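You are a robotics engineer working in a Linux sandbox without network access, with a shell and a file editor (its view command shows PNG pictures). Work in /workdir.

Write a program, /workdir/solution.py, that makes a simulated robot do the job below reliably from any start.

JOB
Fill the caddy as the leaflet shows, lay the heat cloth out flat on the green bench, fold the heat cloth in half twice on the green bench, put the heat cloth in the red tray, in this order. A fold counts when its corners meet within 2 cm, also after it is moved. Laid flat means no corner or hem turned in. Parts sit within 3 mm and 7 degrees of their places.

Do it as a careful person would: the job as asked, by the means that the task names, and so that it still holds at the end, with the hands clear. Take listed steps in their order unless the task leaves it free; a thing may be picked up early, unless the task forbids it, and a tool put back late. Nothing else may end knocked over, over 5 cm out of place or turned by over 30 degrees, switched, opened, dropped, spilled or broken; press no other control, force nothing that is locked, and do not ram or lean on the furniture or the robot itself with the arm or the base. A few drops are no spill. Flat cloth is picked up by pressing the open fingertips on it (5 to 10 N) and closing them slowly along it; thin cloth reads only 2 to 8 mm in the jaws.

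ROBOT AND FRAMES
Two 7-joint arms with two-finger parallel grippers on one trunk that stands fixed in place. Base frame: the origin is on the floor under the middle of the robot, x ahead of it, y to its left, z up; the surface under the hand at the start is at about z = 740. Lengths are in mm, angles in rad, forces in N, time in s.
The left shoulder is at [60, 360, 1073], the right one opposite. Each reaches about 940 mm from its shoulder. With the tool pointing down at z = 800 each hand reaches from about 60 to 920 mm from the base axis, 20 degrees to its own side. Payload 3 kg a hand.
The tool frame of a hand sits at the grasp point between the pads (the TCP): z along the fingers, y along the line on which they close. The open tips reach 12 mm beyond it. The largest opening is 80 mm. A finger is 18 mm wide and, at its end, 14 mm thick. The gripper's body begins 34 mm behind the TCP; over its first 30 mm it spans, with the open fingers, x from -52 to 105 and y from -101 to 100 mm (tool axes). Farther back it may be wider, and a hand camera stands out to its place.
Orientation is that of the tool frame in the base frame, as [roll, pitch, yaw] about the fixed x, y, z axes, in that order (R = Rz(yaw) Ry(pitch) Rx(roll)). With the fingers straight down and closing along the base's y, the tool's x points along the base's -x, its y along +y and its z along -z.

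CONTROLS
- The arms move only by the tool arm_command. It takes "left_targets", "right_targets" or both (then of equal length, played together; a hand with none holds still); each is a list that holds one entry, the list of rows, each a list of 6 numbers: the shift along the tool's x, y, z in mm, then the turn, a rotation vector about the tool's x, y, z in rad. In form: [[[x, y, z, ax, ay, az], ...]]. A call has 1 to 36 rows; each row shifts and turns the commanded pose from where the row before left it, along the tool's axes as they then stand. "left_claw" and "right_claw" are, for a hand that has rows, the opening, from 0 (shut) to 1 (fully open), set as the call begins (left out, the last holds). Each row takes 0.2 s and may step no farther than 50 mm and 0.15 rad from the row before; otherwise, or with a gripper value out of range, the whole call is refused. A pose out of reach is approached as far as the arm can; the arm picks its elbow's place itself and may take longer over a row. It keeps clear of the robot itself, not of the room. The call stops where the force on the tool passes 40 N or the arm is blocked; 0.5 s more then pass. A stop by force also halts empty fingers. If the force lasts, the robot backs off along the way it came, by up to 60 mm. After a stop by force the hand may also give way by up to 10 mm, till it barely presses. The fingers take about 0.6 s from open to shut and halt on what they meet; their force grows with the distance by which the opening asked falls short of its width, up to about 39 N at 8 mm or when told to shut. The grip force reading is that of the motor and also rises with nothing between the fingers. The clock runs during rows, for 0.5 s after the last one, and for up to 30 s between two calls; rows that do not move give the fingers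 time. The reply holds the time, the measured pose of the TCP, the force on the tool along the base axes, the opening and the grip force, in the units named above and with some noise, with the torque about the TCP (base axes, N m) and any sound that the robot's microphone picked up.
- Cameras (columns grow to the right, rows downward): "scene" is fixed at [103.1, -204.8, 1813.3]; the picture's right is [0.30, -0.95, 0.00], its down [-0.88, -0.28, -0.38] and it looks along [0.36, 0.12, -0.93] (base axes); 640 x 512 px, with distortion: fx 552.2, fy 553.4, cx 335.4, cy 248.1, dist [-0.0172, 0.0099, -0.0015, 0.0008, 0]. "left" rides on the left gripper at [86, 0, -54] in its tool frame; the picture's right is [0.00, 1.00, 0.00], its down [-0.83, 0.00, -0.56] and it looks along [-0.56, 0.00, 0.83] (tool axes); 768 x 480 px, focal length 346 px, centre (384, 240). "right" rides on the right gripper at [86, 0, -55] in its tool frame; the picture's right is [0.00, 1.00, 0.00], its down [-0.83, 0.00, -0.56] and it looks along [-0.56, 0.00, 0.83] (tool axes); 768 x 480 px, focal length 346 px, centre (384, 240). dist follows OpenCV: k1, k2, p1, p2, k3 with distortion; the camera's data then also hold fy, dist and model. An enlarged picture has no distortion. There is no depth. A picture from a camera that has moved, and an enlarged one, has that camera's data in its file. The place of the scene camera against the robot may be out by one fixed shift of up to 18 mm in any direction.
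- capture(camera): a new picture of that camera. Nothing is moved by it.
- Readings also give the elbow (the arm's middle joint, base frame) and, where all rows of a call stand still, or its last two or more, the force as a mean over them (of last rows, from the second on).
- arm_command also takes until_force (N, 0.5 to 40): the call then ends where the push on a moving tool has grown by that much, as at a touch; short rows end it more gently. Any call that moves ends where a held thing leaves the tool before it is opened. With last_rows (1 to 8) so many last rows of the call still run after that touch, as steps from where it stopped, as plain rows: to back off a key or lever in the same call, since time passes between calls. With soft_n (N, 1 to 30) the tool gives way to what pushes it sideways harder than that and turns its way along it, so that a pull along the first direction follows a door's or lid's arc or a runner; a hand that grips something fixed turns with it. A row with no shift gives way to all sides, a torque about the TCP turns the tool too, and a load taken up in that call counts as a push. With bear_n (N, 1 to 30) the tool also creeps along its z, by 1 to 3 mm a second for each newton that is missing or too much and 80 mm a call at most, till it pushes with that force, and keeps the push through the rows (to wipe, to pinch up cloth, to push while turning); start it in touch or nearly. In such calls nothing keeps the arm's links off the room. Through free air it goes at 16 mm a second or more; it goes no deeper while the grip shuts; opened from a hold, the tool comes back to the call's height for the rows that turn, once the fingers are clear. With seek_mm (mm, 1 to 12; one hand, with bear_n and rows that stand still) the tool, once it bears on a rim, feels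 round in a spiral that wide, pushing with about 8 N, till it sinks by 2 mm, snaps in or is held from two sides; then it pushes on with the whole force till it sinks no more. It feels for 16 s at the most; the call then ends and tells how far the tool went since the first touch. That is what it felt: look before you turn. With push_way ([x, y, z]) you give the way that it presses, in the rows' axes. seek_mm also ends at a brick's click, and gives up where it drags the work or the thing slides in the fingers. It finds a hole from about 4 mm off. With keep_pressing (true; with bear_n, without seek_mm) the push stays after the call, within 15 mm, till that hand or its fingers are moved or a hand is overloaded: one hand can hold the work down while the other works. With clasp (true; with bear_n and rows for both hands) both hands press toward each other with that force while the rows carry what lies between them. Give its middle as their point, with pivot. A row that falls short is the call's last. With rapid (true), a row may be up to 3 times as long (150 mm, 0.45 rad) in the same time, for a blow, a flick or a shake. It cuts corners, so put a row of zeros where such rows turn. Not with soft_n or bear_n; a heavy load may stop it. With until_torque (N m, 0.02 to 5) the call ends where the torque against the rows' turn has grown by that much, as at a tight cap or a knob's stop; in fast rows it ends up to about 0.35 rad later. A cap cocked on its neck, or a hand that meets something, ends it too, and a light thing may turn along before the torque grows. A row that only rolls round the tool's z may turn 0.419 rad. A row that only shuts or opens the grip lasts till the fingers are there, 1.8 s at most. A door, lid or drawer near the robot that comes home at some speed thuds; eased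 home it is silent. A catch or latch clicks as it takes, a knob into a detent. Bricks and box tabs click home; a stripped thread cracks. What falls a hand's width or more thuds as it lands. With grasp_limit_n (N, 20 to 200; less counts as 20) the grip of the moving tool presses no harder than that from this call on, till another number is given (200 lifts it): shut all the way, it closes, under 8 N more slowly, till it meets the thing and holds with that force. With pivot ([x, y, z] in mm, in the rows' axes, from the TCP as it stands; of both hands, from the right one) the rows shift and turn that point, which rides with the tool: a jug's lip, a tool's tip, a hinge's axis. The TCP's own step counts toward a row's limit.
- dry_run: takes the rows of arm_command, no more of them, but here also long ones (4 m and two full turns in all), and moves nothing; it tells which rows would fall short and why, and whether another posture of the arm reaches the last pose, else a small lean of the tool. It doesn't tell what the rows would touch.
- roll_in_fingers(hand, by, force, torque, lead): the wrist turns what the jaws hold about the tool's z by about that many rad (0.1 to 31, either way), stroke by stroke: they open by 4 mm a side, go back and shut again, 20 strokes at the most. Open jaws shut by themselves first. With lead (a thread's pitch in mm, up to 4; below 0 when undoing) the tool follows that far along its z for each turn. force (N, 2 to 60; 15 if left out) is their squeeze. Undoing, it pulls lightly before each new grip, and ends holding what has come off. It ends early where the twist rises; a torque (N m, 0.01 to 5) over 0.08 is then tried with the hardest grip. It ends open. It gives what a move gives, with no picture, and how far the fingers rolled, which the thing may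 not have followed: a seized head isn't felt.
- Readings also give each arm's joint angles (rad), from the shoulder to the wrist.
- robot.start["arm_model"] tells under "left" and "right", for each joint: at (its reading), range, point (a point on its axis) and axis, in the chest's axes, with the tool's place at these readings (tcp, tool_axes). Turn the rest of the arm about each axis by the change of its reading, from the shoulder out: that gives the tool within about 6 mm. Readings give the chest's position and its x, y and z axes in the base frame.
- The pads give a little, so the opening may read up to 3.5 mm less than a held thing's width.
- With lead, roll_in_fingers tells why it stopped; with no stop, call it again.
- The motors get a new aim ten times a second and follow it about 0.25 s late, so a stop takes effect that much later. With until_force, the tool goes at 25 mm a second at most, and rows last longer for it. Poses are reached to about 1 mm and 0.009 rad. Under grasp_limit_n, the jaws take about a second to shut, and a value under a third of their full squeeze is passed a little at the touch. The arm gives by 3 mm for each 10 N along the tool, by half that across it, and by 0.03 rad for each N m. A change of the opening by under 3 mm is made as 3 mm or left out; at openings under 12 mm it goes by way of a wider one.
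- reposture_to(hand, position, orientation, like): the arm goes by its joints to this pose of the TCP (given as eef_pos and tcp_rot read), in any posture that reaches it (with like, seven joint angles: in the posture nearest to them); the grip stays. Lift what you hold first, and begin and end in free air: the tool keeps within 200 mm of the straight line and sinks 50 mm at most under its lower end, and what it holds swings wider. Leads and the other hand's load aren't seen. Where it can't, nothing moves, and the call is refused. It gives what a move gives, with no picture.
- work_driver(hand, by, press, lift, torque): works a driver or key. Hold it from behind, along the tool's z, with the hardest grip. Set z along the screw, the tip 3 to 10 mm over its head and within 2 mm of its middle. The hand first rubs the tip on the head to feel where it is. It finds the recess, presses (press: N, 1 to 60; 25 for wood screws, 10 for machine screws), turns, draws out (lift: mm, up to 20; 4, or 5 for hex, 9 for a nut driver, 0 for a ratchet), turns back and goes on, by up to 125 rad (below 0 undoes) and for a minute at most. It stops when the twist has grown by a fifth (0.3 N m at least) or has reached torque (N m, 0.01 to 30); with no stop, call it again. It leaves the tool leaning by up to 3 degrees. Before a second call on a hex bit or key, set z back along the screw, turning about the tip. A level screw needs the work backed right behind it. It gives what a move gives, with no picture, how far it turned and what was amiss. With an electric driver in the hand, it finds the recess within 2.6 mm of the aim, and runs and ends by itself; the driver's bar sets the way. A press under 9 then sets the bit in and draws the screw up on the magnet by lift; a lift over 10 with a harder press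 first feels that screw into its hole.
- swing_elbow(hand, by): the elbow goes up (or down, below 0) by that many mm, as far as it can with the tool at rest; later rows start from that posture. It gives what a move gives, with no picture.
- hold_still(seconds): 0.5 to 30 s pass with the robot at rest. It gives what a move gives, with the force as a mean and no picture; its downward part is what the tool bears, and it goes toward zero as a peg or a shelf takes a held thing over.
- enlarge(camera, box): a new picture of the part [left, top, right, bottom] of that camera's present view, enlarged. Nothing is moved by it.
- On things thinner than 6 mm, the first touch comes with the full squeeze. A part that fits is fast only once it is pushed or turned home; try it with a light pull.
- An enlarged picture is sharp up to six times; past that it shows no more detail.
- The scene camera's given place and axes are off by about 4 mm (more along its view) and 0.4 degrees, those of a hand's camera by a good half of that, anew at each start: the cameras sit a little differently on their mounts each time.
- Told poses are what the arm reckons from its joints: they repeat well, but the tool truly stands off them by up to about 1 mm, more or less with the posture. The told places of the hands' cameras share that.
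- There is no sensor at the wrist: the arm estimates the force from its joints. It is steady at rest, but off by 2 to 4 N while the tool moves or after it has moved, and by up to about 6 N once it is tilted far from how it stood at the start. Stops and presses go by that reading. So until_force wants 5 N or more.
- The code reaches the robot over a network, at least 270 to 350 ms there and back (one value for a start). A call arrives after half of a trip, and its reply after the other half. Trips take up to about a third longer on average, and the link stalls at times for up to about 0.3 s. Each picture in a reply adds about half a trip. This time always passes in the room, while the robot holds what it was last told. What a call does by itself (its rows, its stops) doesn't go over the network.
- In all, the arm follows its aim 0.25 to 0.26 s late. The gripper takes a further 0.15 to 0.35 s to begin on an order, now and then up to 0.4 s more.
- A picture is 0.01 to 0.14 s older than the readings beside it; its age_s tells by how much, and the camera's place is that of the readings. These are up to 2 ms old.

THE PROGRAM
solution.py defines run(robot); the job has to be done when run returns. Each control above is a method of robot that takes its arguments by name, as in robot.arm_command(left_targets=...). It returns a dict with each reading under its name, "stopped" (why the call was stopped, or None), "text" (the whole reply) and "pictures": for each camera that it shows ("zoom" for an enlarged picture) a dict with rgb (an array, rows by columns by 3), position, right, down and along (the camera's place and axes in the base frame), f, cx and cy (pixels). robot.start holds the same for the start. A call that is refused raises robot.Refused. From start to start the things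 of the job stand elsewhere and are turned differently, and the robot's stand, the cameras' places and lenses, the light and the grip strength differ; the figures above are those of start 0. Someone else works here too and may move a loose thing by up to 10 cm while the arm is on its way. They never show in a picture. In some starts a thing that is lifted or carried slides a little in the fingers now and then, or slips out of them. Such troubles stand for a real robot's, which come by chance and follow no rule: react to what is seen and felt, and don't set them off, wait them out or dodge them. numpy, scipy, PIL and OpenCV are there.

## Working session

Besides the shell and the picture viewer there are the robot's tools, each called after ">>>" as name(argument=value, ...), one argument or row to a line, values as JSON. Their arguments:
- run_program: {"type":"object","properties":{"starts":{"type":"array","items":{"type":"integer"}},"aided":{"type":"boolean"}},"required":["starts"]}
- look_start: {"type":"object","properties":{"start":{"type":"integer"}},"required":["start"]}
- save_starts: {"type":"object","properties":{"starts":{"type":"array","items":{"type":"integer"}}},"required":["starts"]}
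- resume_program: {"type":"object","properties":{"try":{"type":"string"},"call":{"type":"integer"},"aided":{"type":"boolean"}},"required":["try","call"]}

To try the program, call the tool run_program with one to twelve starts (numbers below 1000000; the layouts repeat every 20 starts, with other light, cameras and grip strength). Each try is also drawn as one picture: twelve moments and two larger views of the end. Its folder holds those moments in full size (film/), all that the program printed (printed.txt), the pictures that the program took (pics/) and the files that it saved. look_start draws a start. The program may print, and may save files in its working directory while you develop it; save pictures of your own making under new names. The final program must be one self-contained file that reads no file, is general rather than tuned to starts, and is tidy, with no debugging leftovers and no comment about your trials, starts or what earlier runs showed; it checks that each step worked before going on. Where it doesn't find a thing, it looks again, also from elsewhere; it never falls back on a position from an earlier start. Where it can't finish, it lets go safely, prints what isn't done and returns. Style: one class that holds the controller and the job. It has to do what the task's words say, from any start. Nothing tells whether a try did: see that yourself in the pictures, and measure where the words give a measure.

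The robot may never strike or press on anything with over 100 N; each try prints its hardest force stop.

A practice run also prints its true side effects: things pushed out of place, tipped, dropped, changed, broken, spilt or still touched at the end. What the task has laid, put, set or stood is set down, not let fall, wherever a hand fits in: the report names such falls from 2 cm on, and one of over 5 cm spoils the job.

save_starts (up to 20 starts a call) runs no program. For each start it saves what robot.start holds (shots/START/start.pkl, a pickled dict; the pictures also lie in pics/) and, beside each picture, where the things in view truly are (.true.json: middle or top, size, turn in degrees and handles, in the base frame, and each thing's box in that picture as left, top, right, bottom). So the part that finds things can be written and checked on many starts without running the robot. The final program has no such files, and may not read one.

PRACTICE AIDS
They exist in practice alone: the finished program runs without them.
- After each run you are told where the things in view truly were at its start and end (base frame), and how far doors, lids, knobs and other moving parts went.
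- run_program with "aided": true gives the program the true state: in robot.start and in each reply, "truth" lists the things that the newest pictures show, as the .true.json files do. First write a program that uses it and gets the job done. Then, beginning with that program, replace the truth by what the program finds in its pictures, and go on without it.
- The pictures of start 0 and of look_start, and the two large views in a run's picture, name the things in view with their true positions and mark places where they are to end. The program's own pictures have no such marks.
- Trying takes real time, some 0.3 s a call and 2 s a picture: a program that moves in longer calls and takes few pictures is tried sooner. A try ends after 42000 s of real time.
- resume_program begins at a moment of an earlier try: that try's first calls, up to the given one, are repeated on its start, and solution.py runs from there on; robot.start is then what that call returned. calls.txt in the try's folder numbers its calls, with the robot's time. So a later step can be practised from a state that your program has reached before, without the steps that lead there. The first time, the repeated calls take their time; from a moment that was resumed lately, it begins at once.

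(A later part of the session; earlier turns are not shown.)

```bash
cd /workdir && cat src/40_control.py src/35_cloth_plans.py
```

```text
class Unfinished(Exception):
    """A step of the job could not be done."""


class Job:
    """The controller of both arms, and the job that it does with them."""

    def __init__(self, robot):
        self.robot = robot
        self.readings = robot.hold_still(seconds=0.5)
        self.cameras = {hand: self.camera_on(hand) for hand in SHOULDERS}
        self.bench = self.leaflet = self.tray = self.caddy = self.covered = None
        self.loose = []    # parts that stand on the bench
        self.seated = []   # parts that stand in the caddy

    # ------------------------------------------------------------ moving

    def pose(self, hand):
        """The tool's pose, with its yaw counted on through the turns that the wrist has made."""
        turn = Rotation.from_euler('xyz', self.readings[hand + '_tcp_rot']) * DOWN.inv()
        pose = np.r_[self.readings[hand + '_eef_pos'], turn.as_euler('ZYX', degrees=True)]
        twist = np.degrees(self.readings[hand + '_joint angles'][6]) * (1 if hand == 'left' else -1)
        rough = bearing(wrist_offset(hand, pose)) + twist
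        pose[3] = rough + wrap(pose[3] - rough)
        return pose

    def width(self, hand):
        return self.readings[hand + '_gripper_width']

    def force(self, hand):
        return np.array(self.readings[hand + '_wrist_force'])

    def steps(self, paths, step):
        """The hands' common way through their paths, as poses by row and hand. All end together."""
        ways = [np.vstack([self.pose(hand), path]) for hand, path in paths.items()]
        corners = np.stack([np.pad(way, ((max(map(len, ways)) - len(way), 0), (0, 0)), 'edge') for way in ways], 1)
        poses = [corners[0]]
        for start, end in zip(corners, corners[1:]):
            turn = (orientation(start).inv() * orientation(start + (end - start) / 100)).magnitude() * 100
            count = max(norm(end[:, :3] - start[:, :3]).max() / step, turn.max() / 0.14, 0.5)
            poses.extend(np.linspace(start, end, int(np.ceil(count)) + 1)[1:])
        return np.array(poses)

    def move(self, paths, step=48.0, opening=None, rest=0, **options):
        """Lead each hand through its pose or list of poses. False if stopped or left short."""
        poses = self.steps(paths, step)
        poses = np.concatenate([poses] + [poses[-1:]] * rest)
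        for first in range(0, len(poses) - 1, 36):
            command = dict(options)
            for index, hand in enumerate(paths):
                command[hand + '_targets'] = [rows_between(poses[first:first + 37, index])]
                if opening is not None:
                    command[hand + '_claw'] = (opening[hand] if isinstance(opening, dict) else opening) / 80
            self.readings = self.robot.arm_command(**command)
            goals = poses[first:first + 37][-1]
            missed = max(norm(self.pose(hand)[:3] - goal[:3]) for hand, goal in zip(paths, goals))
            if self.readings['stopped'] or missed > 12:
                return False
        return True

    def grip(self, hands, opening, rows=1, **options):
        """Set the opening of hands that stand still, or with None keep it."""
        for hand in hands:
            options[hand + '_targets'] = [[[0.0] * 6] * rows]
            if opening is not None:
                options[hand + '_claw'] = opening / 80
        self.readings = self.robot.arm_command(**options)

    def can_follow(self, paths):
        """Whether the arms can go along these paths from where they are."""
        poses = self.steps(paths, 48.0)
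        poses = poses[np.unique(np.linspace(0, len(poses) - 1, 37).astype(int))]
        rows = {hand + '_targets': [rows_between(poses[:, index])] for index, hand in enumerate(paths)}
        try:
            return 'every row is in reach' in self.robot.dry_run(**rows)['text']
        except self.robot.Refused:
            return False

    def way(self, hand, start, goal, height):
        """Poses that lead up to a height at least, across within reach, and down to a goal."""
        def slow_climb(pose, top):  # among the things on the bench the rows are short
            return [raised(pose, level) for level in np.arange(pose[2] + 22, min(top - 10, 930), 22)]

        ends = raised([start, goal], 0)
        ends[:, 2] = np.maximum([start[2], goal[2]], height)
        count = 2 + int(max(norm(ends[1, :3] - ends[0, :3]) / 44, np.abs(ends[1, 3:] - ends[0, 3:]).sum() / 7.8))
        level = within_reach(hand, np.linspace(*ends, count))
        if self.leaflet is not None and height < LEAFLET_TOP + 40:
            if clearance(level, 60, leaflet_points(self.leaflet)).min() < 15:
                return self.way(hand, start, goal, height + 30)
        return np.vstack(slow_climb(start, ends[0, 2]) + [level] + slow_climb(goal, ends[1, 2])[::-1] + [goal])

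    def travel(self, hand, goal, height, opening=None):
        """Go to a pose over the top of things, and come to rest there."""
        return self.move({hand: self.way(hand, self.pose(hand), goal, height)}, opening=opening, rest=1)

    def reach(self, hand, goal, height, opening=None):
        """Travel with an empty hand; where the arm jams, give it its usual posture and try again."""
        if not self.travel(hand, goal, height, opening):
            self.reset_posture(hand)
            if not self.travel(hand, goal, height, opening):
                raise Unfinished(f'the {hand} hand cannot get to {np.round(goal[:3])}')

    def reset_posture(self, hand):
        self.move({hand: within_reach(hand, raised([self.pose(hand)], max(self.pose(hand)[2], 1090)))})
        home = tool_pose(SHOULDERS[hand] + (400, 0, 0), 1120)
        with suppress(self.robot.Refused):
            self.readings = self.robot.reposture_to(
                hand=hand, position=home[:3].tolist(), orientation=orientation(home).as_euler('xyz').tolist(),
                like=[0.1, 0.0, 0.1, 2.2, 0.0, 1.0, 0.2])

    # ------------------------------------------------------------ looking

    def tool(self, hand):
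        return self.pose(hand)[:3], orientation(self.pose(hand))

    def camera_on(self, hand):
        """How a hand's camera sits on its tool."""
        view = make_view(self.robot.capture(camera=hand)['pictures'][hand], self.tool(hand), self.width(hand))
        tcp, turn = self.tool(hand)
        return Record(offset=turn.inv().apply(view.position - tcp), axes=turn.inv().as_matrix() @ view.axes,
                      focal=view.focal, centre=view.centre, size=np.array(view.rgb.shape[1::-1]),
                      error=np.zeros(6), cast=None)

    def look(self, hand, target=None, half=0.0):
        """A view of a hand's camera: all of it, or enlarged to a half width around a target."""
        camera, (tcp, turn) = self.cameras[hand], self.tool(hand)
        if target is None:
            picture = self.robot.capture(camera=hand)['pictures'][hand]
        else:
            local = (turn.inv().apply(target - tcp) - camera.offset) @ camera.axes
            size = np.minimum(camera.size * half * camera.focal / local[2] / camera.size[1], camera.size / 2)
            middle = np.clip(camera.centre + camera.focal * local[:2] / local[2], size, camera.size - size)
            frame = np.r_[middle - size, middle + size].round().astype(int).tolist()
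            picture = self.robot.enlarge(camera=hand, box=frame)['pictures']['zoom']
        view = make_view(picture, (tcp, turn), self.width(hand))
        view.cast = camera.cast
        mount(view, camera.error)
        return view

    def look_from(self, place, height, pitch=34.0, yaw=0.0, target=None, half=0.0, hand='left'):
        """A view with a hand's camera at a place; a pitch of 34 makes it look straight down."""
        self.park(OTHER[hand])
        pose = pose_with(self.cameras[hand].offset, at(place, height), tool_pose(place, 0, yaw, pitch))
        self.reach(hand, within_reach(hand, pose[None])[0], min(pose[2], 1060), opening=80)
        return self.look(hand, target, half)

    def park(self, hand):
        if norm(self.pose(hand)[:3] - PARKED[hand][:3]) > 20:
            self.reach(hand, PARKED[hand], 1000, opening=80)

    def things(self, but=None):
        """Points on each thing that rises high above the bench."""
        return ([caddy_points(self.caddy), leaflet_points(self.leaflet)]
                + [part_points(part.name, part.pose) for part in self.loose if part is not but]
                + [part_points(part.name, self.hole_pose(part.hole), HOLE_FLOOR) for part in self.seated])

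    def obstacles(self, but=None):
        return np.vstack(self.things(but) + [tray_points(self.tray)])


# ---------------------------------------------------------------- planning for the cloth
# A pinch has a place, an opening, and the direction along which it raises a ridge of cloth.

FINGERTIP = np.array([0.0, 0.0, 12.0])
OUTWARD = {'left': -90.0, 'right': 90.0}  # yaws at which the hands face each other, cameras outward
HANG = 1120.0   # height from which the cloth hangs free
INSET = 15.0    # how far from a side of the cloth the fingers take it


def tip_pinch(cloth, tip, toward):
    """The pinch for a tip of the outline. A flat or blunt one is taken by its hem, others from both sides."""
    side = 1 if tip.hems[0] @ unit(toward - tip.place) > tip.hems[1] @ unit(toward - tip.place) else -1
    hem = tip.hems[side < 0]
    inward = across(hem) * side
    flat = max(tip.height, height_near(cloth, tip.place + hem * INSET + inward * 41, 9)) < 6
    if flat and 70 < tip.angle < 115 and tip.bend < 4:
        kind = np.random.choice(list('AC')); over, roll = dict(A=(-2, 2), B=(-2, 3.2), C=(5, 0), D=(10, 0))[kind]
        return Record(place=tip.place + hem * INSET + inward * (18 + over), along=bearing(hem), opening=36, roll=roll * side, kind=kind)
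    if tip.angle > 118:
        along = across(tip.inward) * np.sign(across(tip.inward) @ (toward - tip.place))
        return Record(place=tip.place + tip.inward * 18, along=bearing(along), opening=44,
                      roll=3.0 * np.sign(across(along) @ tip.inward), kind='blunt')
    middle = tip.place + tip.inward * np.interp(tip.angle, (45, 118), (26, 16))
    offsets = np.arange(-34.0, 35)
    covered = offsets[value_at(cloth, cloth.mask, middle + across(tip.inward) * offsets[:, None]) > 0.5]
    low, high = covered.min(initial=0), covered.max(initial=0)
    return Record(place=middle + across(tip.inward) * (low + high) / 2, along=bearing(tip.inward),
                  opening=np.clip(high - low + 18, 36, 76), roll=0.0, kind='straddle')


def hand_points(pose):
    """Points on the bulky parts of a hand."""
    body = [(x, y, -z) for x in (-27, 27) for y in range(-100, 101, 25) for z in (35, 100)]
    rest = [(x, 0, -z) for x in (-52, 106) for z in (48, 100)] + [(*point, -180) for point in ring(58, 12)[0]]
    return pose[:3] + orientation(pose).apply(body + rest)


def bench_poses(hand, place, yaw, roll, opening, points):
    """The poses with the fingertips on the bench that are in reach and clear, best first, with their costs."""
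    poses = np.array([
        pose_with(FINGERTIP, at(place, BENCH + np.abs(np.sin(np.radians([pitch, roll]))) @ (9, opening / 2 + 12)),
                  tool_pose(place, 0, yaw, pitch, roll)) for pitch in (0, -8, 8, -16, 16, -24, 24, 32)])
    poses = poses[np.maximum(strain(hand, poses), strain(hand, raised(poses, 900))) < 0]
    rooms = clearance(poses, opening, points[norm(points[:, :2] - place) < 300], closing=True) if len(poses) else []
    return sorted(((pose, 0.25 * abs(pose[4]) + 0.7 * max(15 - room, 0))
                   for pose, room in zip(poses, rooms) if room > 5), key=lambda each: each[1])


def bench_pose(*arguments):
    """The best of these poses, or None, with its cost."""
    return next(iter(bench_poses(*arguments)), (None, np.inf))


def air_pose(hand, place, height, yaw):
    """A pose in the air, leaning no more than the arm's reach needs."""
    leans = sorted(product(range(-40, 41, 10), repeat=2), key=lambda lean: np.hypot(*lean))
    poses = np.array([tool_pose(place, height, yaw, *lean) for lean in leans])
    return poses[np.maximum(strain(hand, poses), 0).argmin()]


def facing(station):
    """The poses of hands that face each other at a station: (x, y, height, direction, distance)."""
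    x, y, height, angle, span = station
    return {hand: air_pose(hand, (x, y) - heading(angle + yaw) * span / 2, height, angle + yaw)
            for hand, yaw in OUTWARD.items()}


def pinch_plans(pinches, points):
    """Ways to make one or two pinches, best first: the pose of each hand, its pinch, and a cost."""
    plans = []
    for hands in (['left', 'right'], ['right', 'left']):
        held = dict(zip(hands, pinches))
        options = []
        for hand, pinch in held.items():
            other = held.get(OTHER[hand])
            line = bearing(other.place - pinch.place) if other else pinch.along
            natural = OUTWARD[hand] + wrap(line - OUTWARD[hand]) + wrap(pinch.along - line)
            options.append([
                [(pose, cost + 0.08 * abs(turn) * bool(other) + 4 * (wrap(line - OUTWARD[hand] + 20) / 90) ** 2)
                 for pose, cost in bench_poses(hand, pinch.place, natural + turn, pinch.roll * (-1 if turn else 1),
                                               pinch.opening, points)] for turn in (0, -180, 180)])
        for leans in product(*options):
            for choice in sorted(product(*leans), key=lambda choice: sum(cost for _, cost in choice)):
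                poses, costs = zip(*choice)
                if len(poses) == 1 or clearance(poses[0], 80, hand_points(poses[1]))[0] > 20:
                    plans.append(Record(poses=dict(zip(hands, poses)), pinches=held, cost=sum(costs)))
                    break
    return sorted(plans, key=lambda plan: plan.cost)


def pair_worth(cloth, first, second):
    """How likely two tips are to be the two ends of one hem."""
    span = second.place - first.place
    one_sided = abs(np.sign((cloth.cells[cloth.mask] - first.place) @ across(span)).mean())
    return (first.likeness + second.likeness + 0.5 * one_sided
            + np.interp(norm(span), (140, 290, 340, 360), (0, 0.6, 0.6, -0.4)))


def spreading_plans(cloth, tips, points):
    """Ways to take the cloth by two tips, or else by one, best first."""
    pairs = sorted(((pair_worth(cloth, *pair), pair) for pair in combinations(tips, 2)
                    if norm(pair[0].place - pair[1].place) > 140), key=lambda each: -each[0])
    plans = []
    for worth, (first, second) in pairs[:8]:
        for plan in pinch_plans([tip_pinch(cloth, first, second.place), tip_pinch(cloth, second, first.place)], points)[:3]:
            plan.cost -= 50 * worth
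            plans.append(plan)
    for tip in tips:
        for plan in pinch_plans([tip_pinch(cloth, tip, cloth.centre)], points)[:2]:
            plan.cost -= 50 * tip.likeness
            plans.append(plan)
    return sorted(plans, key=lambda plan: plan.cost)


def stroke_plans(cloth, flaw, points):
    """Ways to stroke outward over a flaw, best first; if it can, the other hand pins the cloth meanwhile."""
    start, end = flaw.place - flaw.way * (flaw.depth + 26), flaw.place + flaw.way * (flaw.depth + 14)
    inside = cloth.cells[grown(cloth.mask, -20)]
    plans = []
    for distance in (170, 220, None):
        spots = [end] + ([inside[norm(inside - start + flaw.way * distance).argmin()]] if distance else [])
        tips = [Record(place=spot, along=bearing(flaw.way * side), opening=0, roll=0.0, kind='stroke')
                for spot, side in zip(spots, (-1, 1))]
        for plan in pinch_plans(tips, points)[:3]:
            plan.hand, *others = plan.poses
            plan.stroke = np.r_[end - start, 0, 0, 0, 0]
            plan.poses[plan.hand] = plan.poses[plan.hand] - plan.stroke + (0, 0, 4.4, 0, 0, 0)
            plan.cost += 0 if distance else 100
            if all(clearance(plan.poses[plan.hand], 0, hand_points(plan.poses[other]))[0] > 20 for other in others):
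                plans.append(plan)
    return sorted(plans, key=lambda plan: plan.cost)


def fold_plans(cloth, layers, points):
    """Ways to pinch both ends of the line along which the cloth is to be folded, best first.

    The half that ends below takes the longer way round the bend at the fingers, so it gets more length.
    """
    corners = fit_quadrangle(cloth.outline)
    middles = (corners + np.roll(corners, -1, 0)) / 2
    inset, opening, lead = {1: (INSET, 40, 2.0), 2: (20, 56, 8.0)}[layers]
    plans = []
    for ends in (middles[::2], middles[1::2]):
        if layers == 1 or norm(ends[1] - ends[0]) < 0.75 * CLOTH:
            plans += pinch_plans([Record(place=end + unit(other - end) * inset, along=bearing(other - end),
                                         opening=opening, roll=0.0, kind=f'F{layers}')
                                  for end, other in (ends, ends[::-1])], points)
    for plan in plans:
        ahead = unit(across(plan.poses['right'] - plan.poses['left']))
        plan.poses = {hand: pose - np.r_[ahead * lead, 0, 0, 0, 0] for hand, pose in plan.poses.items()}
    return sorted(plans, key=lambda plan: plan.cost)


def resting_places(room_at, width, wish):
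    """Poses at which a cloth of half length and that width can be laid, those near a wished one first."""
    centres = grid((310, -330), (800, 200), 20).reshape(-1, 2)
    area = np.vstack([ring(1.0, 40, square=True)[0], (0, 0)]) * (CLOTH / 4 + 20, width / 2) - (20, 0)
    found = []
    for angle in wish[2] + np.arange(-30, 31, 15):
        room = room_at(centres[:, None] + turned(area, angle)).min(1)
        costs = (0.1 * norm(centres - wish[:2]) + 0.3 * abs(angle - wish[2])
                 + np.interp(room, (-200, 15, 35, 70), (700, 40, 8, 0)))
        found += [(cost, np.append(centre, angle)) for cost, centre in zip(costs, centres)]
    return [pose for _, pose in sorted(found, key=lambda each: each[0])[:150]]


def work_square(room_at, points):
    """The pose at which the spread cloth has most room while both hands reach its corners, and that room."""
    centres = grid((330, -330), (800, 200), 10).reshape(-1, 2)
    area = np.vstack([ring(1.0, 56, square=True)[0], grid((-1, -1), (1.1, 1.1), 0.4).reshape(-1, 2)]) * CLOTH / 2
    spots = {hand: np.array([(-1, y), (1, y)]) * (CLOTH / 2 - INSET) for hand, y in (('left', 1), ('right', -1))}
    found = []
    for angle in range(-30, 31, 5):
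        room = room_at(centres[:, None] + turned(area, angle)).min(1)
        cost = 0.2 * abs(angle) + np.interp(room, (-200, 15, 35, 70), (700, 25, 5, 0))
        for hand, corners in spots.items():
            level = norm(centres[:, None] + turned(corners, angle) - SHOULDERS[hand][:2])
            cost += 0.15 * np.maximum(level.max(1) - 680, 0) + 0.15 * np.maximum(350 - level.min(1), 0)
        found += [(cost[index], np.append(centres[index], angle), room[index]) for index in np.argsort(cost)[:40]]

    def full_cost(candidate):
        cost, pose, _ = candidate
        return cost + sum(min(bench_pose(hand, place, OUTWARD[hand] + pose[2], 0, 40, points)[1], 40)
                          for hand, corners in spots.items() for place in placed(corners, pose))

    return min(sorted(found, key=lambda candidate: candidate[0])[:200], key=full_cost)[1:]
```

```bash
cd /workdir && cat src/20_hand.py src/30_cloth_vision.py dev/run_wide.py dev/hooks.py; cat dev/params.txt; cat dev/W3.sh
```

```text
# ---------------------------------------------------------------- the hand and its ways
# A tool pose is (x, y, z, yaw, pitch, roll). With all angles zero the fingers point down, close
# along y, and the camera is on the robot's side. Pitch leans the wrist away from the camera.

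DOWN = Rotation.from_euler('y', 180, degrees=True)
SHOULDERS = {'left': np.array([60.0, 360.0, 1073.0]), 'right': np.array([60.0, -360.0, 1073.0])}
OTHER = {'left': 'right', 'right': 'left'}
WRIST_REACH = (292.0, 768.0)
PARKED = {'left': np.array([400.0, 330, 1080, -40, 0, 0]), 'right': np.array([400.0, -480, 1080, 20, 0, 0])}
LEAFLET_TOP = BENCH + 265
CARRY = HOLE_FLOOR + TUBE.height + 28  # height at which the foot of a part clears all others


def orientation(poses):
    return Rotation.from_euler('ZYX', np.asarray(poses, float)[..., 3:], degrees=True) * DOWN


def tool_pose(place, height, yaw=0.0, pitch=0.0, roll=0.0):
    return np.array([place[0], place[1], height, yaw, pitch, roll], float)


def raised(poses, height):
    poses = np.array(poses, float)
    poses[..., 2] = height
    return poses


def pose_with(point, place, pose):
    """The pose, shifted so that a point of the tool's frame comes to a place."""
    return np.r_[place - orientation(pose).apply(point), pose[3:]]


def rows_between(poses):
    """The rows of a command that leads through the poses."""
    turns = orientation(poses)
    back = turns[:-1].inv()
    return np.hstack([back.apply(np.diff(poses[:, :3], axis=0)), (back * turns[1:]).as_rotvec()]).tolist()


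def wrist_offset(hand, poses):
    """From the shoulder to the wrist."""
    return poses[..., :3] - 210 * orientation(poses).apply(UP) - SHOULDERS[hand]


def strain(hand, poses):
    """How far poses go beyond the arm's easy range, in mm of reach or degrees of twist."""
    offset = wrist_offset(hand, poses)
    twist = (poses[..., 3] - bearing(offset.T)) * (1 if hand == 'left' else -1)
    return np.max([WRIST_REACH[0] - norm(offset), norm(offset) - WRIST_REACH[1], -200 - twist, twist - 110], 0)


def within_reach(hand, poses):
    """The poses, shifted toward or away from the shoulder as far as the arm needs it."""
    offset = wrist_offset(hand, poses)
    low, high = (np.sqrt(np.maximum(limit ** 2 - offset[:, 2] ** 2, 0)) for limit in WRIST_REACH)
    level = norm(offset[:, :2])
    poses = poses.copy()
    poses[:, :2] += unit(offset[:, :2]) * (np.clip(level, low, high) - level)[:, None]
    return poses


def clearance(poses, opening, points, closing=False):
    """For each pose, how near the hand comes to any of the points; negative where it covers one."""
    half, inner = opening / 2, -1e3 if closing else opening / 2
    boxes = np.array([  # spans along the tool's x, sideways from its middle, and behind the TCP
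        (-9, 9, inner, half + 14, -12, 6), (-9, 9, inner, half + 17, 6, 12), (-9, 9, inner, half + 21, 12, 17),
        (-10, 10, inner, half + 26, 17, 35), (-21, 21, -1e3, 101, 34, 100), (-27, 27, -1e3, 101, 55, 100),
        (-52, 0, -1e3, 17, 44, 100), (0, 80, -1e3, 17, 69, 100), (75, 106, -1e3, 16, 49, 100),
        (-58, 58, -1e3, 58, 100, 280)], np.float32)
    poses = np.atleast_2d(poses)
    nearest = np.full(len(poses), 60.0)
    for index, (pose, axes) in enumerate(zip(poses, orientation(poses).as_matrix())):
        local = ((points - pose[:3]) @ axes * (1, 1, -1)).astype(np.float32)
        local[:, 1] = np.abs(local[:, 1])
        local = local[(np.abs(local[:, :2]).max(1) < 150) & (local[:, 2] > -50), None]
        if len(local):
            outside = np.maximum(boxes[:, ::2] - local, local - boxes[:, 1::2])
            nearest[index] = (norm(np.maximum(outside, 0)) + np.minimum(outside.max(-1), 0)).min()
    return nearest


def part_points(name, pose, foot=BENCH):
    """Points on the surface of an upright part."""
    part = PARTS[name]
    rim = placed(ring(part.radius, 16, part.square)[0], pose)
    top = part.height if name in TUBE_COLOURS else part.band[1]
    layers = [at(rim, foot + height) for height in np.arange(top, 20, -9)]
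    return np.vstack(layers + [at([pose] * 3, foot + np.linspace(top, part.height, 3))])


def caddy_points(pose):
    return at(placed(grid((-85, -55), (86, 56), 10).reshape(-1, 2), pose), CADDY_TOP)


def leaflet_points(pose):
    points = grid((0, -216), (193, 217), 12).reshape(-1, 2)
    heights = np.interp(points[:, 0], (0, 136, 160, 193), (BENCH + 15, LEAFLET_TOP, LEAFLET_TOP, BENCH + 15))
    return at(placed(points, pose), heights)


def tray_points(pose):
    return at(placed(ring(115, 80, square=True)[0], pose), BENCH + 30)


def grip_options(name, pose, height, pitch, shift, opening, points):
    """The tool poses within reach that hold a standing part, with the room that each leaves."""
    yaws = pose[2] + np.arange(-450, 451, 90 if PARTS[name].square else 5)
    poses = np.column_stack([at(pose[:2] + heading(yaws) * shift, height), yaws, 0 * yaws + pitch, 0 * yaws])
    strains = np.maximum(strain('left', poses), strain('left', poses + (0, 0, 70, 0, 0, 0)))
    poses, strains = poses[strains < 0], strains[strains < 0]
    room = clearance(poses, opening, points[norm(points[:, :2] - pose[:2]) < 230]) if len(poses) else strains
    return poses, room, 0.02 * np.maximum(strains + 30, 0)


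def plan_transfers(name, start, goal, floor, points):
    """Ways to take a part from one pose to another, best first.

    The hand keeps its lean, so that the part stays upright. A deep grip holds best; where neighbours
    leave no room for it, it is higher or off centre, or ends a little above the floor of the hole.
    """
    part = PARTS[name]
    shifts, drops = ((0, -4, 4), (0, 6, 12, 16) if floor > BENCH else (0,)) if part.square else ((0,), (0,))
    plans = []
    for grip, pitch, shift, drop in product(part.grips, range(-30, 31, 10), shifts, drops):
        base = 0.15 * (grip - part.grips[0]) + max(0.04 * pitch, -0.08 * pitch) + 0.2 * abs(shift) + 0.13 * drop
        if len(plans) >= 8 and base > sorted(plan.cost for plan in plans)[7]:
            continue
        picks, pick_room, pick_cost = grip_options(name, start, BENCH + grip, pitch, shift,
                                                   2 * part.radius + 14, points)
        places, room, cost = grip_options(name, goal, floor + drop + grip, pitch, shift, 2 * part.radius + 3, points)
        pick_cost = pick_cost + 0.06 * np.maximum(12 - pick_room, 0) ** 2 + 1e3 * (pick_room < 2)
        cost = cost + 0.25 * np.maximum(3 - room, 0) ** 2 + 1e3 * (room < -4)
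        costs = base + pick_cost[:, None] + cost + 0.003 * np.abs(picks[:, 3:4] - places[:, 3])
        if costs.size and costs.min() < 1e3:
            pick, place = np.unravel_index(costs.argmin(), costs.shape)
            plans.append(Record(pick=picks[pick], place=places[place], shift=shift, drop=drop, cost=costs.min(),
                                room=(pick_room[pick], room[place]), carry=CARRY + grip))
    return sorted(plans, key=lambda plan: plan.cost)[:8]


def plan_rightings(name, pose, points):
    """Ways to grip a part that lies, best first, each with the pitch at which the hand sets it down.

    A hand that leans far enough can stand the part up. Otherwise it only takes it to a better place.
    """
    part = PARTS[name]
    middle, plans = part.band[1] / 2, []
    for turn, pitch, share in product(range(-540, 541, 180), (-27, -14, 0, 15, 30, 48), (0.45, 0.6, 0.75)):
        place = placed((2 * middle * share - middle, 0), pose)
        pick = tool_pose(place, BENCH + 17 - 2 * (pitch == 0), pose[2] + turn, pitch)
        upright = pitch == (-27 if turn % 360 else 48)
        room = clearance(pick, 2 * part.radius + 16, points)[0] if strain('left', pick) < 0 else -1
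        if room > 2:
            foot = at(placed((-middle, 0), pose), BENCH + part.radius) if upright else at(place, BENCH)
            plans.append(Record(pick=pick, foot=foot, upright=upright,
                                pitch=pitch + upright * (90 if turn % 360 else -90),
                                cost=abs(share - 0.6) * 10 - min(room, 12) - 8 * upright))
    return sorted(plans, key=lambda plan: plan.cost)[:8]


# ---------------------------------------------------------------- seeing the cloth

CLOTH = 330.0
CLOTH_TOP = BENCH + 1.5


def height_map(views, cells):
    """The height of the surface over each cell, from where the grain of the views agrees best."""
    def smooth(image, width):
        return cv2.GaussianBlur(image, (0, 0), width)

    grains = []
    for view in views:
        grey = np.log(view.rgb.mean(-1) + 10)
        grain = smooth(grey, 0.8) - smooth(grey, 3.0)
        grains.append(np.dstack([grain / np.sqrt(smooth(grain ** 2, 3.0) + 1e-5), view.free]))
    levels = np.r_[np.arange(-3, 15, 1.0), np.arange(15, 70, 2.0)]
    agreement = []
    for level in levels:
        seen = [sample(view, grain, at(cells, BENCH + level)) for view, grain in zip(views, grains)]
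        pairs = [(one[..., 1] * other[..., 1], one[..., 0] * other[..., 0]) for one, other in combinations(seen, 2)]
        agreement.append(smooth(sum(free * match for free, match in pairs), 3.0)
                         / np.maximum(smooth(sum(free for free, _ in pairs), 3.0), 0.5))
    return np.float32(levels[np.argmax(agreement, 0)]), np.max(agreement, 0)


def outline_of(mask, cells, spacing=2.0):
    """The border of a mask as evenly spaced points, counterclockwise."""
    border = max(cv2.findContours(np.uint8(mask), cv2.RETR_EXTERNAL, cv2.CHAIN_APPROX_NONE)[0], key=len)[:, 0]
    points = cells[border[:, 1], border[:, 0]]
    points = sum(np.roll(points, shift, 0) * weight for shift, weight in ((-1, 0.25), (0, 0.5), (1, 0.25)))
    if cv2.contourArea(np.float32(points), oriented=True) < 0:
        points = points[::-1]
    lengths = np.r_[0, np.cumsum(norm(np.diff(points, axis=0)))]
    return np.column_stack([np.interp(np.arange(0, lengths[-1], spacing), lengths, axis) for axis in points.T])


def find_cloth(views, cells, allowed):
    """The cloth as the views show it: its mask, heights, outline and share of its full area. Or None."""
    step = cells[1, 0, 0] - cells[0, 0, 0]
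    colour, _ = blend(views, 'cloth', at(cells, CLOTH_TOP))
    mask = largest(opened(binary_fill_holes((colour > 0.6) & allowed), 2 / step))
    if mask.sum() * step ** 2 < 0.05 * CLOTH ** 2:
        return None
    heights = cv2.medianBlur(height_map(views, cells)[0], 5)
    return Record(cells=cells, mask=mask, heights=heights, outline=outline_of(mask, cells),
                  centre=cells[mask].mean(0), share=mask.sum() * step ** 2 / CLOTH ** 2)


def value_at(cloth, values, points):
    """The values of a map of the cloth's cells at points."""
    indices = (points - cloth.cells[0, 0]) / (cloth.cells[1, 0, 0] - cloth.cells[0, 0, 0])
    return map_coordinates(np.float32(values), np.moveaxis(indices, -1, 0), order=1)


def height_near(cloth, place, radius, percentile=70):
    near = cloth.mask & (norm(cloth.cells - place) < radius)
    return float(np.percentile(cloth.heights[near], percentile)) if near.any() else 0.0


def meeting(first, second):
    """Where two lines meet, each given by a point and a direction."""
    normal = across(second[1])
    slope = first[1] @ normal
    return first[0] + first[1] * ((second[0] - first[0]) @ normal) / (slope if abs(slope) > 1e-6 else 1e-6)


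def find_tips(cloth):
    """The tips of the cloth's outline, each with its two hems and how much it looks like a true corner."""
    outline = cloth.outline
    back, ahead = (np.roll(outline, shift, 0) - outline for shift in (11, -11))
    angles = (bearing(back.T) - bearing(ahead.T)) % 360
    tips = []
    for index in np.flatnonzero((angles == minimum_filter1d(angles, 21, mode='wrap')) & (angles < 150)):
        arms = [outline[(index + way * np.arange(4, 19)) % len(outline)] for way in (1, -1)]
        lines = [(arm.mean(0), unit(arm[-5:].mean(0) - arm[:5].mean(0))) for arm in arms]
        bend = max(np.ptp((arm - point) @ across(way)) for arm, (point, way) in zip(arms, lines))
        blunt = norm(meeting(*lines) - outline[index])
        inward = heading(bearing(ahead[index]) + angles[index] / 2)
        height = height_near(cloth, outline[index] + inward * 14, 14)
        likeness = (np.interp(angles[index], (30, 75, 103, 125, 150), (0.7, 1, 1, 0.4, 0.2))
                    * np.interp(height, (4, 10, 25), (1, 0.6, 0.35)) * np.interp(bend, (2, 8), (1, 0.6))
                    * np.interp(blunt, (3, 9), (1, 0.6)))
        tips.append(Record(place=meeting(*lines) if blunt < 4 else outline[index], hems=[way for _, way in lines],
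                           inward=inward, angle=angles[index], height=height, bend=bend, blunt=blunt,
                           likeness=likeness))
    return tips


def fit_quadrangle(outline):
    """The corners, counterclockwise, of the four-sided shape that an outline follows."""
    corners = cv2.boxPoints(cv2.minAreaRect(np.float32(outline))).astype(float)
    if cv2.contourArea(np.float32(corners), oriented=True) < 0:
        corners = corners[::-1]
    for reach in (25, 8, 4):
        lines = []
        for start, end in zip(corners, np.roll(corners, -1, 0)):
            way, length = unit(end - start), norm(end - start)
            along, inside = (outline - start) @ way, (outline - start) @ across(way)
            near = (along > 20) & (along < length - 20) & (np.abs(inside) < reach)
            slope, offset = np.polyfit(along[near], inside[near], 1) if near.sum() > 20 else (0, 0)
            lines.append((start + across(way) * offset, unit(way + across(way) * slope)))
        corners = np.array([meeting(lines[index - 1], lines[index]) for index in range(4)])
    return corners


def find_flaws(cloth):
    """Where the cloth falls short of a full square or stands up, likeliest first.

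    Each flaw has its place on the outline, the way out from there, and how far the cloth is missing.
    Of two opposite hems, the one that is turned in is the thicker.
    """
    outline, tree = cloth.outline, KDTree(cloth.outline)
    corners = fit_quadrangle(outline)
    sides = np.roll(corners, -1, 0) - corners
    lacks = np.maximum(CLOTH + 3 - norm(sides), 0)
    shares = np.linspace(0.15, 0.85, 15)[:, None]
    flaws = []
    for index, (corner, side) in enumerate(zip(corners, sides)):
        hem = corner + side * shares - across(unit(side)) * np.interp(shares, (0, 1), lacks[[index - 1, index - 3]])
        for points, limit in ((corner[None], 8), (hem, 13)):
            depths, nearest = tree.query(points)
            raised_by = [height_near(cloth, place, 14) - 9 for place in outline[nearest]]
            depths = np.maximum(depths * (value_at(cloth, cloth.mask, points) < 0.5), raised_by)
            if depths.max() > limit:
                weights = np.cumsum(depths ** 3)
                middle = np.searchsorted(weights, weights[-1] / 2)
                place = outline[nearest[middle]]
                way = unit(points[middle] - place + 10 * unit(points.mean(0) - corners.mean(0)))
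                flaws.append(Record(place=place, way=way, depth=depths[middle],
                                    height=height_near(cloth, place - way * 8, 20)))
    flaws = [flaw for flaw in flaws if flaw.height > 4.5 or not any(
        flaw.way @ other.way < -0.95 and other.height >= flaw.height + 2 for other in flaws)]
    return sorted(flaws, key=lambda flaw: -flaw.depth * min(flaw.height + 1, 8))
exec(open('/workdir/dev/tslip.py').read().split('ims=[]')[0].split('\n',1)[1].split("if __name__")[0])
def C4(job):
    t = [t for t in job.robot.capture(camera='scene')['truth'] if 'own_corners' in t]
    return np.array(t[0]['own_corners'])
def mid_plans(cloth, layers, points, P, crease):
    corners = fit_quadrangle(cloth.outline)
    middles = (corners + np.roll(corners, -1, 0)) / 2
    plans = []
    for ends in (middles[::2], middles[1::2]):
        if layers == 1 or norm(ends[1] - ends[0]) < 0.75 * CLOTH:
            pinches = []
            for end, other in (ends, ends[::-1]):
                kind = 'one' if layers == 1 else 'spine' if (end - other) @ heading(crease) > 0 else 'open'
                inset, w, pitch = P[kind]
                pinches.append(Record(place=end + unit(other - end) * inset, along=bearing(other - end), opening=w, roll=0.0, kind=kind, pitch=pitch))
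            plans += pinch_plans(pinches, points)
    for plan in plans:
        ahead = unit(across(plan.poses['right'] - plan.poses['left']))
        for h, p in plan.pinches.items():
            if p.pitch is not None:
                plan.poses[h] = pose_with(FINGERTIP, at(p.place, BENCH + 7 * abs(np.sin(np.radians(p.pitch)))), tool_pose(p.place, 0, plan.poses[h][3], p.pitch))
        plan.poses = {hand: pose - np.r_[ahead * P['lead'][layers - 1], 0, 0, 0, 0] for hand, pose in plan.poses.items()}
    return sorted(plans, key=lambda plan: plan.cost)
def close(job, hand): return job.look(hand, at(job.pose(hand), BENCH + 10), 75)
def mfold(job, cloth, layers, P, wish, crease=0):
    H = list(SHOULDERS)
    plan = job.approach(mid_plans(cloth, layers, job.obstacles(), P, crease))
    job.show(cloth, plan, f'FOLD {layers}')
    F = P['F'][layers - 1]; c0 = C4(job); middle, angle, span = job.line()
    def state(tag):
        job.note(tag, [(h, plan.pinches[h].kind, job.pose(h)[2].round(1), job.width(h), job.readings[h + '_finger_force']) for h in H], turned((C4(job) - c0)[:, :2], -angle).round().astype(int).tolist(), job.nv + 1)
        [close(job, h) for h in H]
    job.note('from', turned(c0[:, :2] - middle, -angle).round().tolist())
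    groups = [H] if layers == 1 or not P.get('seq') else [[h for h in H if plan.pinches[h].kind == k] for k in ('spine', 'open')]
    if len(groups) > 1: job.move({h: p + (0, 0, 25, 0, 0, 0) for h, p in plan.poses.items()}, step=20)
    for G in groups:
        if len(groups) > 1 and G is groups[1]: state('guide arched')
        job.touch({h: plan.poses[h] + (0, 0, 0.5 * layers, 0, 0, 0) for h in G}, dict.fromkeys(G, 4 * layers))
        job.grip(G, None, rows=3, bear_n=F)
        z0 = {h: job.pose(h) for h in G}
        job.grip(G, plan.pinches[G[0]].opening - P['travel'][plan.pinches[G[0]].kind], rows=2, bear_n=F)
        if G is groups[-1]: state('arched')
        job.move({h: z0[h] + (0, 0, P['rise'][layers - 1], 0, 0, 0) for h in G}, step=4, rest=2)
        job.grip(G, 0, rows=2, **P.get('slow', {}))
        if G is groups[-1]: state('shut')
        else: job.move({h: job.pose(h) + (0, 0, P['seq'], 0, 0, 0) for h in G}, step=6, opening=0)
    job.move({h: raised(job.pose(h), plan.poses[h][2] + 20) for h in H}, step=6, opening=0, rest=3); state('lifted')
    up = 16
    for place in resting_places(job.free_room, CLOTH / layers, np.array(wish)):
        stations = [(*middle, 196 - up, angle)] + [(*placed((65 - run, 0), place), rise - up, place[2]) for run, rise in ((220, 196), (220, 171), (20, 8), (0, 4))]
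        paths = job.carried(stations)
        if all(strain(hand, path).max() < 0 and clearance(path[2:], 40, job.obstacles()).min() > 8 for hand, path in paths.items()) and job.can_follow(paths): break
    else: raise Unfinished('no place')
    job.note('to', place)
    def rel(tag):
        c = C4(job); m, a, _ = job.line()
        job.note(tag, [job.width(h) for h in H], np.c_[turned(c[:, :2] - m, -a), c[:, 2] - 741].astype(int).tolist(), sorted(round(float(norm(a - b))) for a, b in combinations(c, 2))[:2 if layers == 1 else 6])
    for part, step, rest in ((slice(0, 1), 22, 0), (slice(1, 3), 30, 4), (slice(3, 5), 35, 0)):
        job.move({hand: path[part] for hand, path in paths.items()}, step=step, rest=rest)
        if rest: rel('hanging')
    job.release(H, 30); rel('FOLDED')
    middle, angle, span = job.line()
    job.move({h: job.pose(h) + np.r_[unit(job.pose(h)[:2] - middle) * 60, 0, (OUTWARD[h] - job.pose(h)[3]) * 0.4, 0, 0] for h in H})
    for h in H: job.park(h)
    return place
def exp(job):
    lines = open('/workdir/dev/params.txt').read().strip().split('\n')
    P = eval(lines[0]); open('/workdir/dev/params.txt', 'w').write('\n'.join(lines[1:] or lines))
    job.note(P)
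    cloth = job.see_cloth(job.square[:2])
    place = mfold(job, cloth, 1, P, (480, -60, 45))
    cloth = job.see_cloth(place[:2])
    place = mfold(job, cloth, 2, P, (480, -80, -30), place[2])
    cloth = job.see_cloth(place[:2]); job.show(cloth, None, 'END')
def run(robot):
    guarded(restore(robot, '043'), exp)


# ---- dev hooks (not in the final file)
import os, pickle, time, traceback
np.set_printoptions(precision=2, suppress=True, linewidth=200)
def _note(self, *a):
    with open('log.txt', 'a') as f: f.write(f"[{self.readings['t']:.0f}] " + ' '.join(str(np.round(x, 2) if isinstance(x, (float, np.floating)) else x) for x in a).replace('array', '').replace('np.float64', '') + '\n')
Job.note = _note
def _trace(name, show=lambda s, r, a: ''):
    f = getattr(Job, name)
    def g(self, *a, **k):
        r = f(self, *a, **k); t = show(self, r, a)
        if t is not None: self.note(name, t)
        return r
    setattr(Job, name, g)
def _odd(s, r, a):
    extra = [l for l in s.readings['text'].split('\n') if not l.startswith(('t:', 'left_', 'right_', 'stops so far', 'chest', 'left joints', 'right joints'))]
    if r is False and 'as much as was asked' not in str(extra): return (extra, [(h, s.pose(h).round(), np.atleast_2d(a[0][h])[-1].round()) for h in a[0]])
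_trace('move', _odd)
_trace('can_follow', lambda s, r, a: None if r else 'no')
_trace('reset_posture')
_look = Job.look
def _keep(self, hand, *a, **k):
    v = _look(self, hand, *a, **k); self.nv = getattr(self, 'nv', 0) + 1
    os.makedirs('views', exist_ok=True)
    pickle.dump(dict(png=cv2.imencode('.png', v.rgb.astype(np.uint8))[1], hand=hand, told=v.told, focal=v.focal, centre=v.centre, cast=v.cast, err=self.cameras[hand].error,
                     pose=self.pose(hand), poses={h: self.pose(h) for h in SHOULDERS}, width=self.width(hand), t=self.readings['t'], truth=getattr(self.robot, 'last_truth', None),
                     known={k: getattr(self, k, None) for k in ('caddy', 'leaflet', 'bench', 'tray')}), open(f'views/{self.nv:03d}.pkl', 'wb'))
    return v
Job.look = _keep
class Spy:
    def __init__(s, robot): s.r = robot; s.last_truth = None; s.Refused = robot.Refused; s.start = robot.start
    def __getattr__(s, n):
        f = getattr(s.r, n)
        def g(**k):
            r = f(**k)
            if n in ('capture', 'enlarge') and r.get('truth') is not None: s.last_truth = r['truth']
            return r
        return g
def ortho(cloth):
    pts = at(cloth.cells, BENCH + np.where(cloth.mask, cv2.GaussianBlur(cloth.heights, (0, 0), 2), 1.5))
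    v = cloth.views[-1]; im = sample(v, v.rgb, pts); free = sample(v, v.free, pts) > 0.99
    for v in cloth.views[:-1]:
        im[~free] = sample(v, v.rgb, pts)[~free]; free |= sample(v, v.free, pts) > 0.99
    im = im * 170 / np.percentile(im[cloth.mask].max(-1), 80)
    return np.ascontiguousarray(np.clip(im, 0, 255).astype(np.uint8)[::-1, ::-1])
def _show(self, cloth, plan, tag=''):
    os.makedirs('steps', exist_ok=True); self.ns = getattr(self, 'ns', 0) + 1
    im = ortho(cloth); n = im.shape[0]
    px = lambda p: tuple(int(round(n - 1 - a)) for a in ((np.asarray(p)[:2] - cloth.cells[0, 0]) / 1.25)[::-1])
    truth = [t for t in (getattr(self.robot, 'last_truth', None) or []) if 'own_corners' in t]
    pickle.dump(dict(cloth={k: v for k, v in vars(cloth).items() if k not in ('views', 'cells')}, origin=cloth.cells[0, 0], shape=cloth.cells.shape, im=cv2.imencode('.jpg', im, [1, 95])[1], truth=truth and truth[0],
                     plan=plan, view=self.nv, t=self.readings['t'], known={k: getattr(self, k, None) for k in ('caddy', 'leaflet', 'bench', 'tray', 'square')}), open(f'steps/{self.ns:02d}.pkl', 'wb'))
    for t in truth:
        for i, c in enumerate(t['own_corners']): cv2.circle(im, px(c), 3, (0, 255, 255), -1); cv2.putText(im, str(i), px(np.array(c[:2]) + (4, -4)), 0, 0.6, (0, 255, 255), 2)
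    for hand, p in (plan.pinches.items() if plan else []):
        d = across(heading(p.along)) * p.opening / 2
        cv2.line(im, px(p.place - d), px(p.place + d), (255, 0, 255) if hand == 'left' else (255, 255, 0), 2)
    if hasattr(plan, 'stroke'):
        cv2.arrowedLine(im, px(plan.poses[plan.hand]), px(plan.poses[plan.hand] + plan.stroke), (255, 0, 255) if plan.hand == 'left' else (255, 255, 0), 2)
        for h, p in plan.pinches.items(): cv2.circle(im, px(p.place), 6, (255, 0, 255) if h == 'left' else (255, 255, 0), 1)
    cv2.putText(im, f"{self.ns} t{self.readings['t']:.0f} {cloth.share:.2f} {tag}", (4, 20), 0, 0.7, (255, 255, 255), 2)
    cv2.imwrite(f'steps/{self.ns:02d}.png', im[..., ::-1])
    self.note('STEP', self.ns, truth and np.round(truth[0]['own_corners']).tolist(), plan and {h: (p.round(), round(plan.pinches[h].opening)) for h, p in plan.poses.items()})
Job.show = _show
def save_state(job): pickle.dump({k: v for k, v in vars(job).items() if k not in ('robot', 'readings')}, open('state.pkl', 'wb'))
def restore(robot, src):
    job = Job(Spy(robot)); n = os.getcwd().split('start')[-1]
    vars(job).update(pickle.load(open(f'/workdir/runs/{src}_start{n}/state.pkl', 'rb'))); job.nv = job.ns = 0
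    return job
def guarded(job, f):
    try: f(job)
    except Unfinished as e: job.note('UNFINISHED', e)
    except Exception: job.note(traceback.format_exc()); print('CRASH')
    job.note('end')
def corners_now(job):
    job.robot.capture(camera='left')
    t = [t for t in job.robot.last_truth if 'own_corners' in t]
    return np.array(t[0]['own_corners']) if t else None
_trace('grip', lambda s, r, a: (s.readings['stopped'], [(h, s.pose(h)[:3], s.force(h), s.width(h)) for h in a[0]]) if s.readings['stopped'] else None)
def _truth(self):
    t = [t for t in (self.robot.capture(camera='scene').get('truth') or []) if 'own_corners' in t] if self.robot.start.get('truth') else []
    if not t: return None
    c = np.array(t[0]['own_corners']); d = sorted(round(float(norm(a - b))) for a, b in combinations(c, 2))
    return c.astype(int).tolist(), d, t[0]['lies_open']
Job.truth = _truth
dict(one=(15,40,None), spine=(16,42,0), open=(18,52,-8), lead=(0,0), F=(7,5), travel=dict(one=23,spine=26,open=28), rise=(5,4), seq=50)#!/bin/bash
cd /workdir; for r in "$@"; do dev/W.sh $r | grep -v "pressed\| to \|UTC\|end$" | sed "s/'left', //; s/'right', //"; cp v/m.png v/w$r.png; done; python - "$@" <<'P'
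import cv2,numpy as np,sys
ims=[cv2.imread(f'/workdir/v/w{r}.png')[400:] for r in sys.argv[1:]]
w=max(i.shape[1] for i in ims)
M=np.vstack([np.pad(i,((0,6),(0,w-i.shape[1]),(0,0))) for i in ims])
cv2.imwrite('/workdir/v/m.png',cv2.resize(M,None,fx=.75,fy=.75,interpolation=cv2.INTER_AREA))
P
```

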